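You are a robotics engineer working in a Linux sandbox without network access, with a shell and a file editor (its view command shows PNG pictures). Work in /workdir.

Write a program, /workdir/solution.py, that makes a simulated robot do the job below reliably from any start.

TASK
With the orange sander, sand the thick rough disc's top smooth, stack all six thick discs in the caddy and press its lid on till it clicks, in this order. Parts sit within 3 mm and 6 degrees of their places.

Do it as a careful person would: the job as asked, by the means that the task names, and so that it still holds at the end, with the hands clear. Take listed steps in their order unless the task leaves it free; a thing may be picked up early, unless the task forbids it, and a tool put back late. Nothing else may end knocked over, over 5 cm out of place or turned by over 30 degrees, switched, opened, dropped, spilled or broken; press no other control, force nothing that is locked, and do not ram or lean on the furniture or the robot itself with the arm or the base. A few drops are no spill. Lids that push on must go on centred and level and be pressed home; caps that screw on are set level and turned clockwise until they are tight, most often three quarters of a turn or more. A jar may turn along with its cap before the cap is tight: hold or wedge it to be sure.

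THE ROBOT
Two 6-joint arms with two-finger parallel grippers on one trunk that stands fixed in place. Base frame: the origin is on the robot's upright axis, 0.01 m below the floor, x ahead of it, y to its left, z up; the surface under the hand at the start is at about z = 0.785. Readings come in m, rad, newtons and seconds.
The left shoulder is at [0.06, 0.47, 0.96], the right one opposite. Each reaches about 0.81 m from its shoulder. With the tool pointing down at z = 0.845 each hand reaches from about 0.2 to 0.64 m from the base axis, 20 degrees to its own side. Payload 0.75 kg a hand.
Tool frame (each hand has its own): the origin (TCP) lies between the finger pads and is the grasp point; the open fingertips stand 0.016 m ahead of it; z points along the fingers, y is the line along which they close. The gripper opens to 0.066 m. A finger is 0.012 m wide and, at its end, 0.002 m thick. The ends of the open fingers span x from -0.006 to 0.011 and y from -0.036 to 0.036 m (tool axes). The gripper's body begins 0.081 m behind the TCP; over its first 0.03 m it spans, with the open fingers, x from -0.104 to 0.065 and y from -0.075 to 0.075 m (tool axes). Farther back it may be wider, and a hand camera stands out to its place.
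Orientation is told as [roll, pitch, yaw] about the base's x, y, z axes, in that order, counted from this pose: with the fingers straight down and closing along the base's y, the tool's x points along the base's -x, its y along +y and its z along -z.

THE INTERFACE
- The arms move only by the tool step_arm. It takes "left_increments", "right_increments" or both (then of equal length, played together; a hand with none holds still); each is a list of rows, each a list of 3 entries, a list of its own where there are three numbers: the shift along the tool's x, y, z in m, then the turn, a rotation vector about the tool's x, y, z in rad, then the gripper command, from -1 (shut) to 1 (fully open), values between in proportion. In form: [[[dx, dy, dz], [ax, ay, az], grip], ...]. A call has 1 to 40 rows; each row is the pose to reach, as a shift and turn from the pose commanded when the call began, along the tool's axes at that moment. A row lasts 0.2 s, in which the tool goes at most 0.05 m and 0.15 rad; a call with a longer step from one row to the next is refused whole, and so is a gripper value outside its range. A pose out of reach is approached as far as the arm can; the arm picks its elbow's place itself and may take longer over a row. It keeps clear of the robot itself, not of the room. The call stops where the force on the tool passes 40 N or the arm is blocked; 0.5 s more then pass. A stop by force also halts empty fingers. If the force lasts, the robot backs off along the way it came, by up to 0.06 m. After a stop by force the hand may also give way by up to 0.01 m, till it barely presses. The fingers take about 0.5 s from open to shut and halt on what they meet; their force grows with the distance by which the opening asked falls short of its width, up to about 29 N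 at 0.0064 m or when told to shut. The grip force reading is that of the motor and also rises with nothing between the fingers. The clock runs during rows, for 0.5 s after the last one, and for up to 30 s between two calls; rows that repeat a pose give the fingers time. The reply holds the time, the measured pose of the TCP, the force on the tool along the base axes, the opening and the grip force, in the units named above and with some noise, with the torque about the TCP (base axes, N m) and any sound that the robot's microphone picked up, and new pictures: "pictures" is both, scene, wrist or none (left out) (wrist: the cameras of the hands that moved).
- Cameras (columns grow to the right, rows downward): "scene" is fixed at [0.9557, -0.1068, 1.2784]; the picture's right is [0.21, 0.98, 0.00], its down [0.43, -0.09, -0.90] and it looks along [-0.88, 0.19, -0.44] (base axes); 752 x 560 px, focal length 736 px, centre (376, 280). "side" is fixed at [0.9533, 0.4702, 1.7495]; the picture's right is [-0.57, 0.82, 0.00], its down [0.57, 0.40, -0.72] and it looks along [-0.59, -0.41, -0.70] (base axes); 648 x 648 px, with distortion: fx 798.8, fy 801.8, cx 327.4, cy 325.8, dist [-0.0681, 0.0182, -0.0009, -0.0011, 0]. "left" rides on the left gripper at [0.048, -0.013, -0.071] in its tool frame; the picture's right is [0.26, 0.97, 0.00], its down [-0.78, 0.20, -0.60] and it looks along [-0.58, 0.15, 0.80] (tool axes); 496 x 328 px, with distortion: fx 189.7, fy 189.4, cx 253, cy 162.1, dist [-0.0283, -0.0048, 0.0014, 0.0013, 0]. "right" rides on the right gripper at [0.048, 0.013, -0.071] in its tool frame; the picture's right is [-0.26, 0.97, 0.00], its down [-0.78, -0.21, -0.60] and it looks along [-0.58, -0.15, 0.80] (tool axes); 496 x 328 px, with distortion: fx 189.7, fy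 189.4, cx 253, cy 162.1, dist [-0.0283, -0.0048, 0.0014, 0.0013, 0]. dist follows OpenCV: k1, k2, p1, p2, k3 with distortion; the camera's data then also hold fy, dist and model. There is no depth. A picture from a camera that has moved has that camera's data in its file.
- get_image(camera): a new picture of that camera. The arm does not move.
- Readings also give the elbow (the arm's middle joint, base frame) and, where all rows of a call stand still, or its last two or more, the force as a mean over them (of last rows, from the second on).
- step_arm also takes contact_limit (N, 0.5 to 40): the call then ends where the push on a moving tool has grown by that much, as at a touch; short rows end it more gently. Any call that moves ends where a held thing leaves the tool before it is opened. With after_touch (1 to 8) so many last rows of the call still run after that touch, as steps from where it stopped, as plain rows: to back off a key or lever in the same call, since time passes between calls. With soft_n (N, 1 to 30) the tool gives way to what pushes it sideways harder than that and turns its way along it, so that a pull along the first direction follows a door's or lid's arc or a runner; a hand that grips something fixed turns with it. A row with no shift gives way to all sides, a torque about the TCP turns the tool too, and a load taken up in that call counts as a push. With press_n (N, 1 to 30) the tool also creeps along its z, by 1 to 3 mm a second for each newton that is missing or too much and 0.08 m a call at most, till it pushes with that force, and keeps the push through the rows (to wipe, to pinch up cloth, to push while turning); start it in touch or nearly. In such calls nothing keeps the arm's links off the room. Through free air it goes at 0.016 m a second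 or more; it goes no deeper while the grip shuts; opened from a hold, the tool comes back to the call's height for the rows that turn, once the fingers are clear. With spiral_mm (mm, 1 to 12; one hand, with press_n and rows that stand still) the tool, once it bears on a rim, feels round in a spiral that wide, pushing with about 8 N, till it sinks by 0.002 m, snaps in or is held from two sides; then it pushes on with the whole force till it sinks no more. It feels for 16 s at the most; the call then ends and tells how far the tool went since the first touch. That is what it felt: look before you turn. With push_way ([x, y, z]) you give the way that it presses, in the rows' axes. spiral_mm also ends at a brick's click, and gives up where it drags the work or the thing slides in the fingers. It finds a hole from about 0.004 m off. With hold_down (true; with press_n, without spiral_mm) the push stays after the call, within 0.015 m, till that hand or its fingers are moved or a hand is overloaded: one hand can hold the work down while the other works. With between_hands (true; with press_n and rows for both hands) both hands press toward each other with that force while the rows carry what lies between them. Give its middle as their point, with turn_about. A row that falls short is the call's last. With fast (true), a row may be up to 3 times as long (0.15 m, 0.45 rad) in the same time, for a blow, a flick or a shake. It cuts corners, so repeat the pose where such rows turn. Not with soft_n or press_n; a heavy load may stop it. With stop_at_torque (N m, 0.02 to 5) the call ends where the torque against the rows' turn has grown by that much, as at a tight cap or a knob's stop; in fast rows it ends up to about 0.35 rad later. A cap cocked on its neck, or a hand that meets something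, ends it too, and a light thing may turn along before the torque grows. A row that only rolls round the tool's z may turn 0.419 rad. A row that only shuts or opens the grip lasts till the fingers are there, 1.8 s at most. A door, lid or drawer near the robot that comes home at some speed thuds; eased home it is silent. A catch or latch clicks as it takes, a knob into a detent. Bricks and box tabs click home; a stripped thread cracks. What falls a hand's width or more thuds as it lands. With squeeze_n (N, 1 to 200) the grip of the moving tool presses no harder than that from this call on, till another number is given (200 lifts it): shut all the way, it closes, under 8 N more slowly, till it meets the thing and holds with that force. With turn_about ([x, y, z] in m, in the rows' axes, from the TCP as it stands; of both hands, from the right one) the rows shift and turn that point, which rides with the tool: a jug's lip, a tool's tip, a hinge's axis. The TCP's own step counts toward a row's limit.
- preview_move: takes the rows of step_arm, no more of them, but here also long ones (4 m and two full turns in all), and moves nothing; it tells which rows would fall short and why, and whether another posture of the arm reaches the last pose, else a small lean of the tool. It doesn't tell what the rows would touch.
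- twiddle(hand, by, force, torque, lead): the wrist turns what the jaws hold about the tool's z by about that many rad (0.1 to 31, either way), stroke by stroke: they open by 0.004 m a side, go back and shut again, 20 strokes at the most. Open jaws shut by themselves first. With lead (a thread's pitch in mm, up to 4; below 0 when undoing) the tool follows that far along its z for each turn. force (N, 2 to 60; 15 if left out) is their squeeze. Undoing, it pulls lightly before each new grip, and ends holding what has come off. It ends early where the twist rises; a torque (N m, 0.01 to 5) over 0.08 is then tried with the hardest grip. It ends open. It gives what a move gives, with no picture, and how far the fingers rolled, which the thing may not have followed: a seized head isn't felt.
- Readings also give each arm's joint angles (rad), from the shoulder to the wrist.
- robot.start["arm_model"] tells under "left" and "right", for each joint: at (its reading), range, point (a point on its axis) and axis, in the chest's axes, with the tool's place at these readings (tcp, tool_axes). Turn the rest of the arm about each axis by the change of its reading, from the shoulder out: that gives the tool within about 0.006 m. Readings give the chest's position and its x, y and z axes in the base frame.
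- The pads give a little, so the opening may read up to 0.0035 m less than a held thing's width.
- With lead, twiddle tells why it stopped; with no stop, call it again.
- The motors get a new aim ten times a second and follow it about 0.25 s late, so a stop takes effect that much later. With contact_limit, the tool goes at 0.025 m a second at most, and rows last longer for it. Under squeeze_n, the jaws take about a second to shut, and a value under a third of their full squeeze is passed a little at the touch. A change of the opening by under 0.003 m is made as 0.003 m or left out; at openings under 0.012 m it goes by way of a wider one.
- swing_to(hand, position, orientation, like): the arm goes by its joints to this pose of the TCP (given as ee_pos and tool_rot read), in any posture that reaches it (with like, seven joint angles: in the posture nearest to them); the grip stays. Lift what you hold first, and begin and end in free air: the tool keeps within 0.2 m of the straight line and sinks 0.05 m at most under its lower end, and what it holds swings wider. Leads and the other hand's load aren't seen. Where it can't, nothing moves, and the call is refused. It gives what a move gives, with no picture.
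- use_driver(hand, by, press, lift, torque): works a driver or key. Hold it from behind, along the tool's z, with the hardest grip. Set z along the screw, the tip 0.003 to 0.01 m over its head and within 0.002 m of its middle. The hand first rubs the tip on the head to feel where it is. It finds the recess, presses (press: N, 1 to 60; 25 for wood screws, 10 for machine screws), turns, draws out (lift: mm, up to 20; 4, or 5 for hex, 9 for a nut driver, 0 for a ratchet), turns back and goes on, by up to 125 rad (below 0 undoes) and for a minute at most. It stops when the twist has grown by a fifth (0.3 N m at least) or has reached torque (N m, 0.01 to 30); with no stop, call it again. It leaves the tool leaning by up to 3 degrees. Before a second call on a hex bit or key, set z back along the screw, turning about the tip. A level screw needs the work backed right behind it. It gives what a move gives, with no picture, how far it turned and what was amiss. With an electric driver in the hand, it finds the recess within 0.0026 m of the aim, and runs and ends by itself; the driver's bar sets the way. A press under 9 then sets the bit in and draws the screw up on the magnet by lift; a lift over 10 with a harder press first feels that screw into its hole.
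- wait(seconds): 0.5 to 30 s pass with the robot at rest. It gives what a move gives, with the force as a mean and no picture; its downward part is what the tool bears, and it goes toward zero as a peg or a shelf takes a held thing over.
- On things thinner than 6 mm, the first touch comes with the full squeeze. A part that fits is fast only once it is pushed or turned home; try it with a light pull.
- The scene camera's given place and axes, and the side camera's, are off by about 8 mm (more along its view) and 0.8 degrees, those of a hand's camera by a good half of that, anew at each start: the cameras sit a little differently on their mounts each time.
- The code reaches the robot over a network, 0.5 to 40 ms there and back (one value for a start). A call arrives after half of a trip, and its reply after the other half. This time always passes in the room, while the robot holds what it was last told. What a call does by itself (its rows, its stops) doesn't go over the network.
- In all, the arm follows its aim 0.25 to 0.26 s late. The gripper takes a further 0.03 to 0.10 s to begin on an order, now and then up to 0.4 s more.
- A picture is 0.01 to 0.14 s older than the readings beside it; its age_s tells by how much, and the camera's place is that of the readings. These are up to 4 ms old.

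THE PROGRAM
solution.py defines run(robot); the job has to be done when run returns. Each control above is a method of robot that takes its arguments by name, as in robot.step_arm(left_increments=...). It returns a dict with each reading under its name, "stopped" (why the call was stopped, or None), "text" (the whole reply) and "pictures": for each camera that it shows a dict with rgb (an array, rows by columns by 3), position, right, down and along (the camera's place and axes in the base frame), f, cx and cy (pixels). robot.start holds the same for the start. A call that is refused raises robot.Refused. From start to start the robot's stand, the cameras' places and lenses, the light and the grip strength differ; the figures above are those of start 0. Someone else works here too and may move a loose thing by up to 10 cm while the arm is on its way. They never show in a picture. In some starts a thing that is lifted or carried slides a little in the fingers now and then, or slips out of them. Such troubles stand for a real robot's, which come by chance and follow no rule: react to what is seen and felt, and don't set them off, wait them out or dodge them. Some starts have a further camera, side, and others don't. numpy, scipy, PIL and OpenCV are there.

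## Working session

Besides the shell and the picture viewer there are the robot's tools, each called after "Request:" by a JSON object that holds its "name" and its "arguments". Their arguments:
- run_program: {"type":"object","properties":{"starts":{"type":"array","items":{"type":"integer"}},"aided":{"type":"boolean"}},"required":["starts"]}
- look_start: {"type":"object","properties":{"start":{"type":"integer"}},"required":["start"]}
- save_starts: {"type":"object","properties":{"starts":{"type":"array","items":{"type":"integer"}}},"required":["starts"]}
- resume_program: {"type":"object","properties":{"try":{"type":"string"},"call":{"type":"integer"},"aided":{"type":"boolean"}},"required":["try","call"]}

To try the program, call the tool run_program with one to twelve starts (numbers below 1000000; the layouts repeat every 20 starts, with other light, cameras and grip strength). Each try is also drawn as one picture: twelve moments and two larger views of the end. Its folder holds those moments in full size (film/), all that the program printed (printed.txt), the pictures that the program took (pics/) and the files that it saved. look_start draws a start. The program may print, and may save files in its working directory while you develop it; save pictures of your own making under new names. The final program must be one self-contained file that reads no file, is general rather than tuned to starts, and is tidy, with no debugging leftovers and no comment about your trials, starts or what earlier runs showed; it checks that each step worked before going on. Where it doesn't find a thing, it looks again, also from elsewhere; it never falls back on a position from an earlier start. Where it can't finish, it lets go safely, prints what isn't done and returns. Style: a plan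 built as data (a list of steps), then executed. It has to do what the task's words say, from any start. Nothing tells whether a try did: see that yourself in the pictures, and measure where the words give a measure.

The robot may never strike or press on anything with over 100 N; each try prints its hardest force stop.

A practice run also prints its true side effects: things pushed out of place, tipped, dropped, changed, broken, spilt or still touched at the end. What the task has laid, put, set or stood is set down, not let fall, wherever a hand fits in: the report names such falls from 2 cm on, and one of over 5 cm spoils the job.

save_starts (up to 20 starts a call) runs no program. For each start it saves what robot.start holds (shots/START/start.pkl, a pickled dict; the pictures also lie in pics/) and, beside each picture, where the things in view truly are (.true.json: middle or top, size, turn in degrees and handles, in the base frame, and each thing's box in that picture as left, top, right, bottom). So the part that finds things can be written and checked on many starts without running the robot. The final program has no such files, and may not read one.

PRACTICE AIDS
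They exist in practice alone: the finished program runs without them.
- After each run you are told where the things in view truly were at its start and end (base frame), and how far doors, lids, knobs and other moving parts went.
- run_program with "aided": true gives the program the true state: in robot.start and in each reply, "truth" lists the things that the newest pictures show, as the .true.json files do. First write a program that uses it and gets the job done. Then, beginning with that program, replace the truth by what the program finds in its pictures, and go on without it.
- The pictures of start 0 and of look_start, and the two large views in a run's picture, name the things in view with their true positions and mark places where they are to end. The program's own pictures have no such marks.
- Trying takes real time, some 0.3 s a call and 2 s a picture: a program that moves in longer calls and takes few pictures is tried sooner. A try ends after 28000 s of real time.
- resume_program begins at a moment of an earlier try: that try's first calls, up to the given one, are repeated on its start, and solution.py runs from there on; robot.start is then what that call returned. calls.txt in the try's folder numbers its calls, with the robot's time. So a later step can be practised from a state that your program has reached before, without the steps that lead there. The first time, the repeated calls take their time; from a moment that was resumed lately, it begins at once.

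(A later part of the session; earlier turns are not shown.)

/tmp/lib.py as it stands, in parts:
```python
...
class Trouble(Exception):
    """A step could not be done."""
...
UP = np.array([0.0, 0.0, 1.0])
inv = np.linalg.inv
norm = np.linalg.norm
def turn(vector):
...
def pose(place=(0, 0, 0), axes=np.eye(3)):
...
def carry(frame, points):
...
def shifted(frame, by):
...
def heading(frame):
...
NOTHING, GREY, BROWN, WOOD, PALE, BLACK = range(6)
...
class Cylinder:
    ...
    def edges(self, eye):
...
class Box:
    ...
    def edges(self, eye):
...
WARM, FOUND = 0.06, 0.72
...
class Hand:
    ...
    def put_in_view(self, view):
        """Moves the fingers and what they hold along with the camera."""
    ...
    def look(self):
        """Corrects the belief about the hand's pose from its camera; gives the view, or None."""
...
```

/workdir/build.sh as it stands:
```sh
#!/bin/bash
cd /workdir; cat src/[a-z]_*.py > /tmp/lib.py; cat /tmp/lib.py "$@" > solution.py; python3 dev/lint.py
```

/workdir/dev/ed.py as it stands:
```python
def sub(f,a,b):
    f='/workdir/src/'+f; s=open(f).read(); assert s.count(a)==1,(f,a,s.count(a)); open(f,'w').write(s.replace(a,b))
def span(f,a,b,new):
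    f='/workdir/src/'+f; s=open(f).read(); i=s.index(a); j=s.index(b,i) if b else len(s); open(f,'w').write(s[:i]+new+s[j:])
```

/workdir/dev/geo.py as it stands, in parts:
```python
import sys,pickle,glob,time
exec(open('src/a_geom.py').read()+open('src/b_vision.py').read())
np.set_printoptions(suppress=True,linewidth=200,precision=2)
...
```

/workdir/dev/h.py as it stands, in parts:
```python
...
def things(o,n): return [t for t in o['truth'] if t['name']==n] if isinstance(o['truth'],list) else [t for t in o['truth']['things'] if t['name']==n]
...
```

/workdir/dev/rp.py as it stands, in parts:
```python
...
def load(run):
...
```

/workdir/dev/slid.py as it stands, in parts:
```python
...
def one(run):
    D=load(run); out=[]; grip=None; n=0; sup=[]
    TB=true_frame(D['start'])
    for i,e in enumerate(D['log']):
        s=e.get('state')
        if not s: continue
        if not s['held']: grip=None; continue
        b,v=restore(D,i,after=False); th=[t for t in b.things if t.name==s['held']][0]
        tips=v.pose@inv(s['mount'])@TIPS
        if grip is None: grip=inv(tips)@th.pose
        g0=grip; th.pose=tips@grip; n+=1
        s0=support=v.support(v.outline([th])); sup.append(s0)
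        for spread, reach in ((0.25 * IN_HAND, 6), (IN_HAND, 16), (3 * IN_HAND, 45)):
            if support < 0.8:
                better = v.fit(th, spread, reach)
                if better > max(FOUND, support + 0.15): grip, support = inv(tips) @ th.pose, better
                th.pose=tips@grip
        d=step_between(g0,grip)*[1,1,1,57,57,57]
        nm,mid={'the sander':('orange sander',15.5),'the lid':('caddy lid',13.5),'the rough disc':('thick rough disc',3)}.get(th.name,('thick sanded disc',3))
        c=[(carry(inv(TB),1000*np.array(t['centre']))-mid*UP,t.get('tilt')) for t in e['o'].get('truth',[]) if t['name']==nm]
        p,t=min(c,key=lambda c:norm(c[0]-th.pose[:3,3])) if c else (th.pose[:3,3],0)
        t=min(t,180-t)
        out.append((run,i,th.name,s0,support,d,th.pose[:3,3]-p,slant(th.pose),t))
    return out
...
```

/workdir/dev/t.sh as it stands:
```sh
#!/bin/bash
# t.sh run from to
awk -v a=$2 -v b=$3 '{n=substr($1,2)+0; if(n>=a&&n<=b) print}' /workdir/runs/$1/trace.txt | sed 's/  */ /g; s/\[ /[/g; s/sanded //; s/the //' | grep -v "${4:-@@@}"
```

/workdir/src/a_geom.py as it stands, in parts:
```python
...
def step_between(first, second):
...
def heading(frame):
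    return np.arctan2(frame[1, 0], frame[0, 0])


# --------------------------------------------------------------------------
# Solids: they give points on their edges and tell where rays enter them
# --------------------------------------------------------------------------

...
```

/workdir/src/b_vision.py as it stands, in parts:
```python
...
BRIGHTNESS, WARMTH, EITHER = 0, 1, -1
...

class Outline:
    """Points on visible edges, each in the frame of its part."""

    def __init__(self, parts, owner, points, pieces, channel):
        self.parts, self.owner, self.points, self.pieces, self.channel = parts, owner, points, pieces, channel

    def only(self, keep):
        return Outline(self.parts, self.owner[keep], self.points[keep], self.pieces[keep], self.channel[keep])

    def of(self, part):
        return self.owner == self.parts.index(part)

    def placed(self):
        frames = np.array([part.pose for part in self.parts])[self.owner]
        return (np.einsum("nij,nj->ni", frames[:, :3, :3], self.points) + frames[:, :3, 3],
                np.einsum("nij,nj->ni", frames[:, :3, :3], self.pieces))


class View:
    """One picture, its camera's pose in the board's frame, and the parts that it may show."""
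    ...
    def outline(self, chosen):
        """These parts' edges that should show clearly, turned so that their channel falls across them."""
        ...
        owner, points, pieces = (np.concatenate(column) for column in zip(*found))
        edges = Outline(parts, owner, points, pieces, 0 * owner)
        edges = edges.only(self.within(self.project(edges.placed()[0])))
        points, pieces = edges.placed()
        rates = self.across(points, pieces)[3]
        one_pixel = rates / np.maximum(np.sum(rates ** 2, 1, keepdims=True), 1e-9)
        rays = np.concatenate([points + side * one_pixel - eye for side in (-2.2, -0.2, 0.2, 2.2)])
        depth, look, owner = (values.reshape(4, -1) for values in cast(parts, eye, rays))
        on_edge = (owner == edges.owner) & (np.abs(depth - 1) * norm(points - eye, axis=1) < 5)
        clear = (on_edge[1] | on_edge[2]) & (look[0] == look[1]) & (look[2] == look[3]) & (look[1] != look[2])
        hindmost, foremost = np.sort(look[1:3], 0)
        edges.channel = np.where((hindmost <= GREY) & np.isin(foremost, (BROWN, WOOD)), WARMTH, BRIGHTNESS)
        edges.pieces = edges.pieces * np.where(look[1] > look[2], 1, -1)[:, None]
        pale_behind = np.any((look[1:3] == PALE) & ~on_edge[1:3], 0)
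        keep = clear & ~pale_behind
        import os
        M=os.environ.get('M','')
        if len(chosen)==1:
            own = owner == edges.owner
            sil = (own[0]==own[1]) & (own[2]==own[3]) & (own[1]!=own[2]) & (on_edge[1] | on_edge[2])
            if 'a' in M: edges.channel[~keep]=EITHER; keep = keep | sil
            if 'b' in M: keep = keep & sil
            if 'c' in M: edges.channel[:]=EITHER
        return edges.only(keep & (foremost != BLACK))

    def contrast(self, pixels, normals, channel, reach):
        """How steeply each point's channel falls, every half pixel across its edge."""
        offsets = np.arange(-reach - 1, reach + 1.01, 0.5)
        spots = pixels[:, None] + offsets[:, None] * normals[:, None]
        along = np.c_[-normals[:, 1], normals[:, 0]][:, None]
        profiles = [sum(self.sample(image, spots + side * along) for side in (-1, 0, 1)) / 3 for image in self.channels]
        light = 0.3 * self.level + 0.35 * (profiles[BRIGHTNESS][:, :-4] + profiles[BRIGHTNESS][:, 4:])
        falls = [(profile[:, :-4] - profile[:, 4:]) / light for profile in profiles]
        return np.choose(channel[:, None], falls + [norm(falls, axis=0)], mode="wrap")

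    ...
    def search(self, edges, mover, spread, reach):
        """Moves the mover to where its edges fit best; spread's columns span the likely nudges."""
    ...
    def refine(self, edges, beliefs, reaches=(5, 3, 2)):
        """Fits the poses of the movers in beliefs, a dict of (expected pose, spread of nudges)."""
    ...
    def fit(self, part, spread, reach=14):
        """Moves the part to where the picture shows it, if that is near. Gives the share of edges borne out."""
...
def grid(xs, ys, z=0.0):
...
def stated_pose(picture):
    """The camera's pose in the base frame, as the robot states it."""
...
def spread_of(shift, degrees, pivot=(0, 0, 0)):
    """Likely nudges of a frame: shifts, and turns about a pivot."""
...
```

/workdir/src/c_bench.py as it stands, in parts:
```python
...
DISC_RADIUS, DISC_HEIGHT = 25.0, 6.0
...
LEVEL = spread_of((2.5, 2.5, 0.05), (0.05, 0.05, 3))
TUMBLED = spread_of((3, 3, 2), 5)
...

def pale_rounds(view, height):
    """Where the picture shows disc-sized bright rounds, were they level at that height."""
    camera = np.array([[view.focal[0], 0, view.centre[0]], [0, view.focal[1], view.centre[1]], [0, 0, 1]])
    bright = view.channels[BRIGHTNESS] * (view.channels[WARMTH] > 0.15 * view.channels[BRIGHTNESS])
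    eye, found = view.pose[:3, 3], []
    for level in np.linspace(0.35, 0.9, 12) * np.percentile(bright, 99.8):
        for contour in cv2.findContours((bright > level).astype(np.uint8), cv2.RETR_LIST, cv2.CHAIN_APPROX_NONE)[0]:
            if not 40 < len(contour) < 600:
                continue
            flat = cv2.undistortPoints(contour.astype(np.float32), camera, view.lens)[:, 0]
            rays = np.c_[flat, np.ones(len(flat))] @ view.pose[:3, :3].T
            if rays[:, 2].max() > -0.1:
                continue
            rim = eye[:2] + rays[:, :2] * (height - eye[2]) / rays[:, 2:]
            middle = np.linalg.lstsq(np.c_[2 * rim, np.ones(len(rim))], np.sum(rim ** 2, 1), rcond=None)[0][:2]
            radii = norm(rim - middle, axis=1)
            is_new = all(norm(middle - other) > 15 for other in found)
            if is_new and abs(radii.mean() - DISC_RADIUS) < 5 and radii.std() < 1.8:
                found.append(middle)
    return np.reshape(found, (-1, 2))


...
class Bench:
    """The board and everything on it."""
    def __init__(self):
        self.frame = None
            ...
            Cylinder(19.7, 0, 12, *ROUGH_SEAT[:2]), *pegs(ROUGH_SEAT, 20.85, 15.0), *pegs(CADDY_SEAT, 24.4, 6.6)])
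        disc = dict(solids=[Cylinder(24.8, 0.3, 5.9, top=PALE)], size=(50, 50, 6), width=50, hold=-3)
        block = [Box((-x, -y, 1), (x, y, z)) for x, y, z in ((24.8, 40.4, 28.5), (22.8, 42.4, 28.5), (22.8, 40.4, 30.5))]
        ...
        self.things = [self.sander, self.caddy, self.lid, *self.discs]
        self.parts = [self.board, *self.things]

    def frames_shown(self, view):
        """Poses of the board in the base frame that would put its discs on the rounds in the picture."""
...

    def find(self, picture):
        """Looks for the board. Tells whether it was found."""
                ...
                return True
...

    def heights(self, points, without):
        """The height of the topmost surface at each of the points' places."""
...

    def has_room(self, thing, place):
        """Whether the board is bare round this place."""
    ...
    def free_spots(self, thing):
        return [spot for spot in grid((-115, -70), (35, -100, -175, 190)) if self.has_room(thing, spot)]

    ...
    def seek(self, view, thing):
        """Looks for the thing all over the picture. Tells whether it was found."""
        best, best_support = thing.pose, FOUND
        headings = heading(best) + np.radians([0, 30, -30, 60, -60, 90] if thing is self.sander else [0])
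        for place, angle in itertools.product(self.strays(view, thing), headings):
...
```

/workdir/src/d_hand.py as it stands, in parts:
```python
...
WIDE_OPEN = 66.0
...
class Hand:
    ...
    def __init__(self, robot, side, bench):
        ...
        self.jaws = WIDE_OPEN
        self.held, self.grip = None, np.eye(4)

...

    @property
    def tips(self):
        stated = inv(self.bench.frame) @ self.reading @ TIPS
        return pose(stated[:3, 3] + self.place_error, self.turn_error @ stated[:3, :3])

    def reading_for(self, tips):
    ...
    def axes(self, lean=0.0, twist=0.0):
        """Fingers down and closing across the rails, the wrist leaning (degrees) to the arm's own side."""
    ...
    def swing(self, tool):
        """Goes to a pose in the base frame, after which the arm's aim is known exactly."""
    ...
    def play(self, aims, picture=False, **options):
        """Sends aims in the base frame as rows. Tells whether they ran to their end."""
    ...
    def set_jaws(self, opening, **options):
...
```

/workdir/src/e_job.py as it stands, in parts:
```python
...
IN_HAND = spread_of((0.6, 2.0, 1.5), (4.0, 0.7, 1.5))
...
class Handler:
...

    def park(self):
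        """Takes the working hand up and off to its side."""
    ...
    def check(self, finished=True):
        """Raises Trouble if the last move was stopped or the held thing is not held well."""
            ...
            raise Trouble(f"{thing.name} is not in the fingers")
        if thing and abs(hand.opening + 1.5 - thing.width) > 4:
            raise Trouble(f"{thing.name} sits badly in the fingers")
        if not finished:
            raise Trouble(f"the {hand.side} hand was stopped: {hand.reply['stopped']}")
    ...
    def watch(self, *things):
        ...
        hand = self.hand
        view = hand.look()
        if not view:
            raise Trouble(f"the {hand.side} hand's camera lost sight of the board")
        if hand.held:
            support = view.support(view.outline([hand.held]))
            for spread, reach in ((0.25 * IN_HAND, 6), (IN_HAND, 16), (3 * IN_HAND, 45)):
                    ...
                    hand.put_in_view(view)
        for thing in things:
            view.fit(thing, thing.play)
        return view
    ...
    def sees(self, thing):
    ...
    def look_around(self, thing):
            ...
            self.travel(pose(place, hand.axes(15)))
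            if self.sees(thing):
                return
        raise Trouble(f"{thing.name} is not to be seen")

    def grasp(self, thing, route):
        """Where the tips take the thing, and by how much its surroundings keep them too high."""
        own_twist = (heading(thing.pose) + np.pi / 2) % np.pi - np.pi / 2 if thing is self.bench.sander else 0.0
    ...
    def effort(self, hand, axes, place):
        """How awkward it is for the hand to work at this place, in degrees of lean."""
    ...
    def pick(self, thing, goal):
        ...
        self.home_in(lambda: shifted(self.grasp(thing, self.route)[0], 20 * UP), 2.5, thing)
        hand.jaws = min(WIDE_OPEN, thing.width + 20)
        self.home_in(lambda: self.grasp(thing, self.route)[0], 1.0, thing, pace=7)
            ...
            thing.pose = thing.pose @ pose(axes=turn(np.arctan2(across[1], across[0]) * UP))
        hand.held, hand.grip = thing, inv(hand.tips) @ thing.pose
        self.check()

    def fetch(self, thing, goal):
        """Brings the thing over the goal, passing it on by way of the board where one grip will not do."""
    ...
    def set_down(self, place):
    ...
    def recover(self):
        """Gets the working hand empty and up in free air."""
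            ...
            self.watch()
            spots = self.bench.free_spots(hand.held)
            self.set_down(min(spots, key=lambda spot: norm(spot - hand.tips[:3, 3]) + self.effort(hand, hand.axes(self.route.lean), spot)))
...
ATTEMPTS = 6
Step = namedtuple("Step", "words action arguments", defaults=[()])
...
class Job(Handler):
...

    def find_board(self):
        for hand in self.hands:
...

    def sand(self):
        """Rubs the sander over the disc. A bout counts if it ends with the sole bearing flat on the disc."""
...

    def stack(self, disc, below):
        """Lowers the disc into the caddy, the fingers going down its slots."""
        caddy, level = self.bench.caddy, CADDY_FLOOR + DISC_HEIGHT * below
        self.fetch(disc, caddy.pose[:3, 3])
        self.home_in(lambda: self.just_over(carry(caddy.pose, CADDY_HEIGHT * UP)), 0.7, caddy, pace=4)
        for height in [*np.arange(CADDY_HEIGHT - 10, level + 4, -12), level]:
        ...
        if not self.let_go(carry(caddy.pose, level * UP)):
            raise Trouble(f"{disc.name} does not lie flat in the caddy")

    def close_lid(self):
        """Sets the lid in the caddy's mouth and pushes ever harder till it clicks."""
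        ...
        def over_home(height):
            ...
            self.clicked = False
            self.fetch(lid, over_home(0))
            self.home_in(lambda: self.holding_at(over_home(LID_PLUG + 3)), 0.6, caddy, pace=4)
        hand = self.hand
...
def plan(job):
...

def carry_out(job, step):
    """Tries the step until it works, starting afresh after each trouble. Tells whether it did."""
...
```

```bash
cd /workdir/dev && cat > /tmp/e.py <<'EOF'
from ed import *
span('b_vision.py','        on_edge = (owner ==','    def contrast','''        own = owner == edges.owner
        on_edge = (own & (np.abs(depth - 1) * norm(points - eye, axis=1) < 5))[1:3]
        hindmost, foremost = np.sort(look[1:3], 0)
        one_way = is_step(look) & ~np.any((look[1:3] == PALE) & ~on_edge, 0)
        wood_on_grey = (hindmost <= GREY) & np.isin(foremost, (BROWN, WOOD))
        edges.channel = np.select([~one_way, wood_on_grey], [EITHER, WARMTH], BRIGHTNESS)
        edges.pieces = edges.pieces * np.where(look[1] > look[2], 1, -1)[:, None]
        return edges.only(on_edge.any(0) & (one_way | is_step(own) & (len(chosen) == 1)) & (foremost != BLACK))

''')
sub('b_vision.py','class Outline:','''def is_step(values):
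    """Whether four values in a row change in the middle and only there."""
    return (values[0] == values[1]) & (values[1] != values[2]) & (values[2] == values[3])


class Outline:''')
sub('e_job.py','''                if support < 0.8:
                    better = view.fit(hand.held, spread, reach)
                    if better > max(FOUND, support + 0.15):''','''                if support < 0.7:
                    better = view.fit(hand.held, spread, reach)
                    if better > max(FOUND, support + 0.25):''')
EOF
PYTHONPATH=. python3 /tmp/e.py; cd .. && ./build.sh dev/trace.py; cd dev; sed -i 's/support < 0.8/support < 0.7/; s/support + 0.15/support + 0.25/' slid.py;  V=1 OMP_NUM_THREADS=1 python3 slid.py 013 012 | sed 's/  */ /g'; ./t.sh 013_start13 13 26 fit
```

```text
013_start11:49 the rough disc s 0.61>0.89 d [ 0.2 -1. -0.9 -2.1 -0.4 -0.1] err [-0.1 -0.6 -1.2] slant 2 true 0
013_start13:24 the sander s 0.22>0.76 d [ 0.1 -1.6 -1.3 -2.1 0.1 0.1] err [ 0. -0.9 1.7] slant 3 true 1
013_start13:46 the rough disc s 0.19>0.74 d [ 0.2 0.3 -2. -3.3 0.5 0. ] err [-0.5 -1.3 -0.1] slant 4 true 2
013_start18:20 the sander s 0.56>0.90 d [ 0.1 -0.9 1.6 -2.1 -0.1 -0.1] err [-0. -0.1 0.4] slant 2 true 1
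013_start3:59 sanded disc 5 s 0.19>0.87 d [-0.1 -1.4 1.1 -3.9 -0. 0. ] err [1.1 3.2 0. ] slant 1 true 6
013_start7:22 the sander s 0.70>0.96 d [ 0.3 -0.8 1.1 -2.3 0. -0.3] err [ 0.3 0.1 -0.2] slant 1 true 0
012_start1:57 the rough disc s 0.54>0.80 d [-0.1 0.6 0. -3.4 -0.2 0. ] err [-0.1 -0.6 -0.5] slant 1 true 1
012_start1:177 sanded disc 1 s 0.70>0.97 d [-0.2 0.2 -0.1 -2.3 -0.8 -0.1] err [ 1. -0.5 -1.1] slant 1 true 4
012_start1:186 sanded disc 1 s 0.51>0.88 d [-0.4 1.1 -0. -3.4 -0.2 -0. ] err [ 1.5 -0.6 -0.7] slant 4 true 1
012_start2:20 the sander s 0.63>0.96 d [-0.1 -0.9 2. -2. -0.2 0. ] err [-0.5 -0.4 -0. ] slant 1 true 1
012_start4:23 the sander s 0.15>0.96 d [-0. -0.1 -5. -0.1 0.2 -0.1] err [ 0.3 0.1 -0. ] slant 0 true 0
012_start4:83 sanded disc 5 s 0.34>0.93 d [-0. -0.4 -0.2 -8.2 -0.4 -0. ] err [-0.5 0.1 -0.2] slant 2 true 2
012_start7:11 the sander s 0.16>0.97 d [-0.2 -0.1 -5.5 -0.7 0.3 -0.3] err [-0.8 0. 0.9] slant 1 true 1
012_start7:97 sanded disc 5 s 0.62>0.97 d [-0.2 0.5 0. -2.3 -1.2 0.2] err [1.2 1.9 0.1] slant 2 true 0
012_start7:133 sanded disc 3 s 0.52>0.85 d [-0.2 -0.7 -0.7 -4. -0.3 0.1] err [ 1.6 1.3 -0.7] slant 3 true 4
012_start7:178 sanded disc 2 s 0.43>0.75 d [-0.1 0.1 0.3 -2.3 -0. -0. ] err [ 0.9 1.7 -0.1] slant 5 true 5
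012_start7:214 sanded disc 1 s 0.56>0.82 d [-0.1 0.5 0. -2.6 -0.3 0. ] err [ 1.2 1.1 -0.3] slant 2 true 4
012_start7:228 sanded disc 1 s 0.48>0.88 d [-0.3 1.6 0.1 -3.2 -0.3 0.1] err [ 0.9 1.6 -0.1] slant 3 true 1
disc 562 slides 12 support [0.55 0.62 0.7 0.77] xy err [0.9 1.83 3.36] z [0.39 0.93 1.84] slant [0.39 1.26 6.53]
sander 130 slides 6 support [0.6 0.68 0.77 0.86] xy err [0.77 1.23 3. ] z [0.56 1.2 1.86] slant [0.45 0.98 2.92]
lid 68 slides 0 support [0.69 0.72 0.76 0.85] xy err [0.8 1.58 2.1 ] z [0.3 0.69 0.93] slant [0.27 0.71 0.98]
#13 sand/fetch/carry_over/travel/move r tips [-100.9 -32.8 84.7] corr [-0.8 1.5 1.3] F [-3.2 -4.0 -2.3] op 49.5 
#13 held [-101.1 -32.7 66.0] slant 1 T[-100.3 -33.2 66.5] t1 adj [0.1 0.2 0.5 -0.2 0.0 0.2]
#14 sand/home_in/move r tips [-99.9 -35.5 40.9] corr [-0.6 0.6 -0.2] F [1.3 0.7 1.7] op 49.5 
#14 held [-99.9 -35.5 22.2] slant 0 T[-99.5 -36.3 22.5] t0 
#15 sand r tips [-102.3 -42.7 35.6] corr [0.3 -0.2 -0.0] F [-3.6 -8.7 12.2] op 49.5 
#15 held [-102.4 -42.8 16.9] slant 1 T[-102.0 -43.1 17.5] t0 
#16 sand r tips [-99.7 -39.6 35.4] corr [-0.3 -0.0 -0.1] F [-3.4 -7.6 11.1] op 49.5 
#16 held [-99.8 -39.8 16.6] slant 1 T[-99.8 -40.2 17.5] t1 
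#17 sand r tips [-101.5 -39.7 35.2] corr [0.1 0.5 0.1] F [-2.2 -8.5 10.4] op 49.5 
#17 held [-101.6 -39.7 17.1] slant 0 T[-100.8 -40.2 17.5] t0 adj [-0.0 0.2 0.7 0.8 -0.0 0.2]
#18 sand r tips [-101.6 -40.9 35.0] corr [-0.2 -0.6 -0.1] F [-3.1 -6.6 12.4] op 49.5 
#18 held [-101.7 -41.1 17.0] slant 1 T[-100.9 -41.2 17.5] t1 
#19 sand r tips [-100.5 -40.9 34.6] corr [0.1 0.3 0.1] F [-3.9 -8.3 13.7] op 49.5 
#19 held [-100.6 -41.0 16.6] slant 1 T[-99.9 -41.2 17.5] t1 
#20 sand r tips [-107.3 -40.0 34.4] corr [-0.2 0.2 0.0] F [-7.2 -5.7 11.3] op 49.5 
#20 held [-107.4 -40.1 16.4] slant 1 T[-106.8 -40.8 17.5] t0 
#21 sand r tips [-106.4 -35.5 34.2] corr [-0.2 -0.1 0.0] F [-7.5 -7.2 14.9] op 49.5 
#21 held [-106.5 -36.2 17.4] slant 0 T[-105.5 -35.8 17.5] t0 adj [0.0 -0.7 1.3 0.3 -0.1 0.1]
#22 sand r tips [-105.7 -36.2 34.1] corr [0.0 -0.1 -0.1] F [-8.4 -6.1 12.5] op 49.5 
#22 held [-105.8 -37.1 17.3] slant 0 T[-105.6 -36.8 17.5] t1 
#24 put_sander_back/set_down/carry_over/travel/move r tips [-97.3 -175.9 77.5] corr [2.0 -2.2 -0.8] F [3.4 3.2 -1.0] op 49.5 
#24 held [-97.2 -176.9 56.6] slant 1 T[-97.2 -176.8 56.5] t1 SLID [-0.0 -0.0 -4.1 -0.7 0.1 -0.1]
#25 put_sander_back/set_down/home_in/move r tips [-98.8 -174.9 25.7] corr [-0.0 0.7 -0.1] F [0.0 -0.3 1.4] op 49.5 
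#25 held [-98.7 -175.4 4.8] slant 0 T[-98.1 -175.7 4.5] t1 
#26 put_sander_back/set_down/home_in/move r tips [-100.3 -174.2 25.9] corr [0.1 -0.1 0.4] F [0.4 -1.0 -3.2] op 49.5 
#26 held [-100.3 -174.7 5.0] slant 0 T[-100.0 -174.6 4.5] t1 
```

```bash
cd /workdir/dev && cat > /tmp/e.py <<'EOF'
from ed import *
span('e_job.py','            support = view.support(view.outline([hand.held]))','        for thing in things:\n            view.fit','''            needed = max(FOUND, view.support(view.outline([hand.held])) + 0.25)
            for spread, reach in ((0.25 * IN_HAND, 6), (IN_HAND, 16), (3 * IN_HAND, 45)):
                support = view.fit(hand.held, spread, reach) if needed < 0.97 else 0
                if support > needed:
                    hand.grip, needed = inv(hand.tips) @ hand.held.pose, support + 0.1
                hand.put_in_view(view)
''')
EOF
PYTHONPATH=. python3 /tmp/e.py; cd .. && ./build.sh dev/trace.py; cd dev
cat > miss.py <<'EOF'
import sys; from rp import *
from collections import defaultdict
G=defaultdict(list)
for r in sorted(glob.glob('/workdir/runs/%s*'%sys.argv[1])):
    D=load(r.split('/')[-1])
    print(r.split('/')[-1],len(D['log']),'calls, time %.0f'%D['log'][-1]['o']['time'])
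    for e in D['log']:
        if 'miss' in e and e['tag'] in('stack/move','stack/home_in/move'):
            s,m,sp,n=e['miss']; G[e['tag'],s,int(min(sp,119)//30)*30].append(m)
for k in sorted(G):
    M=np.array(G[k]); print(k,len(M),'mean',M.mean(0),'sd',M.std(0),'max',abs(M).max(0))
EOF
python3 miss.py 013
```

```text
013_start10 196 calls, time 373
013_start11 174 calls, time 332
013_start13 171 calls, time 310
013_start18 163 calls, time 320
013_start3 146 calls, time 280
013_start7 149 calls, time 279
('stack/home_in/move', 'left', 60) 33 mean [ 0.14  0.08 -0.09] sd [0.72 0.71 1.28] max [1.64 1.87 3.32]
('stack/home_in/move', 'left', 90) 38 mean [-0.08 -0.08  0.36] sd [0.54 0.75 1.07] max [1.48 1.71 2.59]
('stack/home_in/move', 'right', 0) 16 mean [-0.37 -0.41 -0.64] sd [0.87 0.93 2.1 ] max [1.97 2.77 4.53]
('stack/home_in/move', 'right', 30) 32 mean [-0.14  0.14  0.09] sd [1.07 0.97 1.7 ] max [2.71 2.75 6.41]
('stack/move', 'left', 60) 16 mean [-0.25  0.01  0.11] sd [0.5  0.54 1.15] max [1.1  1.18 2.4 ]
('stack/move', 'left', 90) 42 mean [ 0.13 -0.02  0.65] sd [0.42 0.82 1.17] max [1.18 2.09 3.81]
('stack/move', 'right', 0) 9 mean [0.26 0.36 1.06] sd [0.75 1.05 2.28] max [1.52 2.11 3.81]
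('stack/move', 'right', 30) 23 mean [-0.29 -0.14  0.39] sd [0.53 1.18 1.48] max [1.28 3.29 3.78]
```

```bash
cd /workdir/dev && cat > /tmp/e.py <<'EOF'
from ed import *
span('c_bench.py','    def find(self, picture):','    def heights','''    def view_from_afar(self, picture, frame):
        """The view of a camera that sees the whole board, which lies at about this pose; or None."""
        guess = inv(frame) @ stated_pose(picture)
        view, spread = View(picture, guess, self.parts), spread_of((3, 3, 8), 1.0, inv(guess)[:3, 3])
        view.search(view.outline(self.parts), view, spread, 20)
        edges = view.outline(self.parts)
        view.refine(edges, {view: (guess, spread)}, (8, 5, 3, 2))
        return view if view.support(edges) > 0.7 else None

    def find(self, picture):
        """Looks for the board. Tells whether it was found."""
        stated = stated_pose(picture)
        for frame in self.frames_shown(View(picture, stated)):
            self.first_view = self.view_from_afar(picture, frame)
            if self.first_view:
                frame = stated @ inv(self.first_view.pose)
                self.frame = pose(frame[:3, 3], turn(heading(frame) * UP))
                return True
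        return False

    def note_stacked(self, disc):
        """From now on the disc counts as a part of the caddy."""
        x, y, z = carry(inv(self.caddy.pose), disc.pose[:3, 3])
        self.caddy.solids.append(disc_solid(x, y, z))
        self.things.remove(disc)

''')
sub('c_bench.py','''        self.parts = [self.board, *self.things]
''','''
    @property
    def parts(self):
        return [self.board, *self.things]
''')
sub('c_bench.py','solids=[Cylinder(24.8, 0.3, 5.9, top=PALE)]','solids=[disc_solid()]')
sub('c_bench.py','def pale_rounds','''def disc_solid(x=0.0, y=0.0, z=0.0):
    return Cylinder(DISC_RADIUS - 0.2, z + 0.3, z + DISC_HEIGHT - 0.1, x, y, top=PALE)


def pale_rounds''')
sub('c_bench.py',"if thing is self.sander else [0])","if thing in (self.sander, self.caddy) else [0])")
sub('d_hand.py','self.held, self.grip = None, np.eye(4)','self.held, self.grip, self.grip_width = None, np.eye(4), 0.0')
sub('e_job.py','''        if thing and abs(hand.opening + 1.5 - thing.width) > 4:
            raise Trouble(f"{thing.name} sits badly in the fingers")
''','''        if thing and abs(hand.opening - hand.grip_width) > 4:
            hand.grip_width = hand.opening
            raise Trouble(f"{thing.name} sits badly in the fingers")
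''')
sub('e_job.py','''        view = hand.look()
        if view:
            view.fit(thing, thing.play)
''','''        if abs(hand.opening + 1.5 - thing.width) > 4:
            hand.set_jaws(wide)
            thing.play = TUMBLED
            raise Trouble(f"the fingers have not closed well on {thing.name}")
        view = hand.look()
        if view:
            view.fit(thing, thing.play)
''')
sub('e_job.py','hand.jaws = min(WIDE_OPEN, thing.width + 20)','hand.jaws = wide = min(WIDE_OPEN, thing.width + 20)')
sub('e_job.py','''        hand.held, hand.grip = thing, inv(hand.tips) @ thing.pose
        self.check()
''','''        hand.held, hand.grip, hand.grip_width = thing, inv(hand.tips) @ thing.pose, hand.opening
''')
sub('e_job.py','''            if self.sees(thing):
                return
        raise Trouble(f"{thing.name} is not to be seen")
''','''            if self.sees(thing):
                return
        view = self.bench.view_from_afar(self.picture("scene"), self.bench.frame)
        if not (view and self.bench.seek(view, thing)):
            raise Trouble(f"{thing.name} is not to be seen")
''')
sub('e_job.py','''    def park(self):''','''    def picture(self, camera):
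        return self.robot.get_image(camera=camera)["pictures"][camera]

    def park(self):''')
sub('c_bench.py','''        return [spot for spot in grid((-115, -70), (35, -100, -175, 190)) if self.has_room(thing, spot)]''',
'''        return [spot for spot in grid((-115, -70), (35, -100, -175, 190)) if self.has_room(thing, spot)] or [thing.seat]''')
span('e_job.py','            spots = self.bench.free_spots(hand.held)','\n\n# ----','''            axes = hand.axes(self.route.lean)
            self.set_down(min(self.bench.free_spots(hand.held),
                              key=lambda spot: norm(spot - hand.tips[:3, 3]) + self.effort(hand, axes, spot)))

    def let_go_by_touch(self):
        """Lowers what the hand still holds till it meets something, and opens the fingers."""
        hand = self.hand
        if hand and hand.held:
            hand.play([shifted(hand.aim, -(hand.tips @ hand.grip)[2, 3] * UP)], contact_limit=8)
            hand.held = None
            hand.set_jaws(WIDE_OPEN)
''')
span('e_job.py','    def find_board(self):','    def sand(self)','''    def overviews(self):
        """Pictures of the table: from the fixed cameras, then from the hands at several places."""
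        yield from (self.picture(camera) for camera in ("scene", "side") if camera in self.robot.start["pictures"])
        for y, hand in itertools.product((50, 180), self.hands):
            hand.swing(pose((380, y * hand.outward, 980), hand.axes(25)))
            picture = hand.picture()
            hand.swing(hand.rest)
            yield picture

    def find_board(self):
        for hand in self.hands:
            hand.swing(hand.rest)
        if not any(self.bench.find(picture) for picture in self.overviews()):
            raise Trouble("the sanding board is not to be seen")

''')
sub('e_job.py','''        self.fetch(disc, caddy.pose[:3, 3])
''','''        self.bring_to_caddy(disc)
''')
sub('e_job.py','''            self.fetch(lid, over_home(0))
''','''            self.bring_to_caddy(lid)
''')
sub('e_job.py','''    def stack(self, disc, below):''','''    def bring_to_caddy(self, thing):
        caddy = self.bench.caddy
        believed = caddy.pose[:3, 3]
        self.fetch(thing, believed)
        if not self.sees(caddy):
            self.look_around(caddy)
        if norm(caddy.pose[:3, 3] - believed) > 6:
            raise Trouble("the caddy has been moved")

    def stack(self, disc, below):''')
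sub('e_job.py','''does not lie flat in the caddy")
''','''does not lie flat in the caddy")
        self.bench.note_stacked(disc)
''')
span('e_job.py','def carry_out',None,'''def way_out(job):
    return [
        Step("set down what is held", job.recover),
        Step("let go", job.let_go_by_touch),
        Step("take the hands clear", job.park),
    ]


def carry_out(job, step):
    """Tries the step until it works, starting afresh after each trouble. Tells whether it did."""
    for attempt in range(ATTEMPTS):
        try:
            if attempt:
                job.recover()
            step.action(*step.arguments)
            return True
        except (Trouble, job.robot.Refused, np.linalg.LinAlgError) as trouble:
            print(f"Trying to {step.words}: {trouble}")
    return False


def run(robot):
    job = Job(robot)
    steps = plan(job)
    while steps and carry_out(job, steps[0]):
        steps.pop(0)
    if steps:
        for step in way_out(job):
            carry_out(job, step)
    print("Not done: " + "; ".join(step.words for step in steps) + "." if steps else "Done.")
''')
EOF
PYTHONPATH=. python3 /tmp/e.py; cd .. && ./build.sh dev/trace.py; ls shots; ls shots/0 shots/0/pics; grep -h "fit the caddy" runs/013*/trace.txt | awk '{print $5}' | sort -n | awk '{a[NR]=$1} END{print a[1],a[int(NR*.02)],a[int(NR*.1)],a[int(NR*.5)]}'
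```

```text
0
1
10
11
12
13
14
15
16
17
18
19
2
3
4
5
6
7
8
9
shots/0:
pics
start.pkl

shots/0/pics:
000_left.json
000_left.png
000_left.true.json
000_right.json
000_right.png
000_right.true.json
000_scene.json
000_scene.png
000_scene.true.json
000_side.json
000_side.png
000_side.true.json
0.53 0.79 0.90 0.96
```

```bash
cd /workdir/dev && cat > /tmp/e.py <<'EOF'
from ed import *
sub('e_job.py','''            self.look_around(caddy)
''','''            self.look_around(caddy)
        caddy.pose, caddy.play = levelled(caddy.pose, 0.0), LEVEL
''')
sub('c_bench.py','self.frame = pose(frame[:3, 3], turn(heading(frame) * UP))','self.frame = levelled(frame, frame[2, 3])')
sub('a_geom.py','''    return np.arctan2(frame[1, 0], frame[0, 0])
''','''    return np.arctan2(frame[1, 0], frame[0, 0])


def levelled(frame, height):
    return pose((*frame[:2, 3], height), turn(heading(frame) * UP))
''')
EOF
PYTHONPATH=. python3 /tmp/e.py
cat > e8.py <<'EOF'
def exp(robot):
    job=Job(robot)
    for hand in job.hands: hand.swing(hand.rest)
    for p in job.overviews():
        b=Bench(); r=b.find(p)
        print(r, step_between(TB[0],b.frame)*[1,1,1,57,57,57] if r else '')
EOF
cd .. && ./build.sh dev/trace.py dev/e8.py; cd dev; cat > ft.py <<'EOF'
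from rp import *
for f in sorted(glob.glob('/workdir/shots/*/start.pkl'),key=lambda f:int(f.split('/')[-2])):
    if int(f.split('/')[-2])<int(sys.argv[1]): continue
    s=pickle.load(open(f,'rb')); o=[]
    for c in ('scene','side'):
        if c in s['pictures']:
            b=Bench(); r=b.find(s['pictures'][c]); o.append('%s %s %.0f s%.2f'%(c,b.frame[:3,3].round(),np.degrees(heading(b.frame)),b.first_view.support(b.first_view.outline(b.parts))) if r else c+' FAIL')
    print(f.split('/')[-2],*o)
EOF
python3 ft.py 0
```

```text
0 scene [416.  12. 798.] -2 s0.97 side [417.  23. 803.] -2 s0.95
1 scene [450. -35. 794.] -2 s0.96 side [443. -43. 793.] -2 s0.92
2 scene [463.  23. 791.] -4 s0.92 side [474.  32. 793.] -3 s0.97
3 scene [463. -44. 798.] -6 s0.95 side [481. -51. 799.] -5 s0.94
4 scene [455.  66. 785.] 2 s0.95 side [461.  63. 799.] 2 s0.89
5 scene [425. -91. 784.] -3 s0.94 side [427. -79. 784.] -3 s0.88
6 scene [407. -15. 784.] -1 s0.96 side [407. -13. 791.] -1 s0.92
7 scene [493. -69. 796.] -1 s0.95 side [499. -63. 797.] -2 s0.95
8 scene [457. -53. 787.] 4 s0.96 side [463. -43. 788.] 3 s0.98
9 scene [386.  -1. 793.] 1 s0.88 side [394.   0. 795.] 1 s0.91
10 scene [509. -41. 787.] 4 s0.93 side [521. -36. 807.] 5 s0.96
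11 scene [467.  45. 782.] 3 s0.88 side [479.  27. 790.] 3 s0.91
12 scene [448.   6. 790.] -5 s0.95 side [439.  13. 788.] -6 s0.92
13 scene [457. -10. 805.] 4 s0.94 side [463.   2. 795.] 4 s0.97
14 scene [457. -12. 790.] -4 s0.96 side [452.  -2. 795.] -4 s0.95
15 scene [455.  25. 810.] 4 s0.96 side [448.  26. 794.] 4 s0.94
16 scene [436.  23. 782.] -5 s0.95 side [450.  17. 796.] -4 s0.91
17 scene [455.  -4. 810.] 4 s0.98 side [456. -10. 789.] 5 s0.95
18 scene [468. -15. 799.] -5 s0.91 side [476. -12. 812.] -4 s0.95
19 scene [444.  49. 790.] 4 s0.95 side [442.  40. 790.] 5 s0.96
```

Request:
{"name": "run_program", "arguments": {"starts": [21,35], "aided": true}}

```text
start 21: the program ran to its end; ended at 17 s after 16 calls; force stops 0; side effects: none; picture: runs/014_start21/film.png
truly, at the start (base frame, m): orange sander middle [0.34, -0.213, 0.801], turned -91.0 degrees; thick rough disc middle [0.344, -0.073, 0.801], turned -91.0 degrees; thick sanded disc middle [0.449, 0.119, 0.797], turned -91.0 degrees; thick sanded disc middle [0.447, 0.039, 0.797], turned -54.0 degrees; thick sanded disc middle [0.445, -0.041, 0.797], turned -17.0 degrees; thick sanded disc middle [0.443, -0.121, 0.797], turned 20.0 degrees; thick sanded disc middle [0.441, -0.201, 0.797], turned 57.0 degrees; caddy lid middle [0.35, 0.162, 0.799], turned -91.0 degrees; disc caddy middle [0.347, 0.067, 0.81], turned -91.0 degrees; sanding board middle [0.387, -0.039, 0.784], turned -91.0 degrees; wooden blank middle [0.482, -0.371, 0.822], turned 8.0 degrees; wooden blank middle [0.471, -0.372, 0.813], turned 95.0 degrees; wooden blank middle [0.534, -0.181, 0.769], turned -71.0 degrees; white tape strip middle [0.481, -0.402, 0.849], turned -23.0 degrees; folded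 sandpaper middle [0.552, -0.229, 0.778], its own corners [[0.515, -0.21, 0.768], [0.517, -0.218, 0.799], [0.58, -0.206, 0.799], [0.578, -0.198, 0.768]], 53% lying open; narrow-taped wooden blank middle [0.485, -0.409, 0.845], turned -89.0 degrees
truly, at the end (base frame, m): orange sander middle [0.34, -0.213, 0.801], turned -91.0 degrees; thick rough disc middle [0.344, -0.073, 0.801], turned -91.0 degrees; thick sanded disc middle [0.449, 0.119, 0.797], turned -91.0 degrees; thick sanded disc middle [0.447, 0.039, 0.797], turned -54.0 degrees; thick sanded disc middle [0.445, -0.041, 0.797], turned -17.0 degrees; thick sanded disc middle [0.443, -0.121, 0.797], turned 20.0 degrees; thick sanded disc middle [0.441, -0.201, 0.797], turned 57.0 degrees; caddy lid middle [0.35, 0.162, 0.799], turned -91.0 degrees; drill battery middle [0.308, 0.343, 0.803], turned -91.0 degrees; wooden key fob middle [0.449, -0.425, 0.832], turned -74.0 degrees; white tape strip middle [0.481, -0.402, 0.849], turned -23.0 degrees; narrow-taped wooden blank middle [0.485, -0.409, 0.845], turned -89.0 degrees; drill trigger middle [0.431, 0.338, 0.804], slid to -0.0 (shut 0.0, open 0.008); wooden blank middle [0.491, -0.421, 0.839], turned -51.0 degrees; cordless drill middle [0.401, 0.311, 0.807], turned -91.0 degrees; black cash book cover middle [0.378, 0.368, 0.775], turned to -0.0 degrees (shut 0.0, open 175.0)
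truly, parts that move: drill trigger slides from 0 (shut) to 8 (open) mm: -0 at the start, -0 to -0 on the way, -0 at the end; black cash book cover turns from 0 (shut) to 175 (open) degrees: -0 at the start, -0 to -0 on the way, -0 at the end; drill speed slider slides from 0 (shut) to 10 (open) mm: 0 at the start, 0 to 0 on the way, 0 at the end; drill torque collar turns from 0 (shut) to 288 (open) degrees: 288 at the start, 288 to 288 on the way, 288 at the end
True [-0.2  0.0 -1.6  0.0  0.0  0.1]
True [-9.1 -7.6 -6.1  0.0  0.0  0.3]
False 
True [-6.3 10.1 -3.3  0.0  0.0  1.9]
True [-5.7 -9.4 -2.9  0.0  0.0  1.5]
True [-2.6  6.7 -0.2  0.0  0.0  1.9]

start 35: the program ran to its end; ended at 17 s after 16 calls; force stops 0; side effects: none; picture: runs/014_start35/film.png
truly, at the start (base frame, m): orange sander middle [0.361, -0.156, 0.814], turned -86.0 degrees; thick rough disc middle [0.351, -0.016, 0.814], turned -86.0 degrees; thick sanded disc middle [0.439, 0.185, 0.81], turned -86.0 degrees; thick sanded disc middle [0.444, 0.105, 0.81], turned -49.0 degrees; thick sanded disc middle [0.449, 0.025, 0.81], turned -12.0 degrees; thick sanded disc middle [0.454, -0.055, 0.81], turned 25.0 degrees; thick sanded disc middle [0.459, -0.135, 0.81], turned 62.0 degrees; caddy lid middle [0.336, 0.218, 0.812], turned -86.0 degrees; disc caddy middle [0.342, 0.123, 0.823], turned -86.0 degrees; sanding board middle [0.391, 0.021, 0.797], turned -86.0 degrees; cordless drill middle [0.374, 0.371, 0.82], turned -86.0 degrees; drill battery middle [0.279, 0.395, 0.816], turned -86.0 degrees; drill direction switch middle [0.416, 0.381, 0.821], slid to 0.003 (shut -0.003, open 0.003); sanded wooden disc middle [0.536, 0.099, 0.789], turned -86.0 degrees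; drill trigger middle [0.402, 0.401, 0.818], slid to -0.0 (shut 0.0, open 0.008); sanded wooden disc middle [0.53, 0.085, 0.782], turned -86.0 degrees
truly, at the end (base frame, m): orange sander middle [0.361, -0.156, 0.814], turned -86.0 degrees; thick rough disc middle [0.351, -0.016, 0.814], turned -86.0 degrees; thick sanded disc middle [0.439, 0.185, 0.81], turned -86.0 degrees; thick sanded disc middle [0.444, 0.105, 0.81], turned -49.0 degrees; thick sanded disc middle [0.449, 0.025, 0.81], turned -12.0 degrees; thick sanded disc middle [0.454, -0.055, 0.81], turned 25.0 degrees; thick sanded disc middle [0.459, -0.135, 0.81], turned 62.0 degrees; caddy lid middle [0.336, 0.218, 0.812], turned -86.0 degrees; drill battery middle [0.279, 0.395, 0.816], turned -86.0 degrees; cordless drill middle [0.374, 0.371, 0.82], turned -86.0 degrees; drill trigger middle [0.402, 0.401, 0.818], slid to -0.0 (shut 0.0, open 0.008); drill direction switch middle [0.416, 0.381, 0.821], slid to 0.003 (shut -0.003, open 0.003); black cash book cover middle [0.346, 0.426, 0.788], turned to -0.0 degrees (shut 0.0, open 175.0); black cash book middle [0.346, 0.425, 0.785], turned -86.0 degrees; drill torque collar middle [0.45, 0.422, 0.818], turned to 288.0 degrees (shut 0.0, open 288.0); wooden key fob middle [0.488, -0.357, 0.845], turned -69.0 degrees
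truly, parts that move: drill direction switch slides from -3 (shut) to 3 (open) mm: 3 at the start, 3 to 3 on the way, 3 at the end; drill trigger slides from 0 (shut) to 8 (open) mm: -0 at the start, -0 to -0 on the way, -0 at the end; black cash book cover turns from 0 (shut) to 175 (open) degrees: -0 at the start, -0 to -0 on the way, -0 at the end; drill torque collar turns from 0 (shut) to 288 (open) degrees: 288 at the start, 288 to 288 on the way, 288 at the end
True [ 9.4 14.5 -2.8  0.0  0.0 -0.3]
True [-12.3   0.5  -0.1   0.0   0.0   0.2]
False 
True [  4.8  -3.7 -10.5   0.0   0.0   0.1]
True [-31.5 -18.2 -10.0   0.0   0.0   4.8]
True [  0.3  -0.6 -18.7   0.0   0.0  -0.3]
```

```bash
cd /workdir && ./build.sh dev/trace.py
```

```text
(no output)
```

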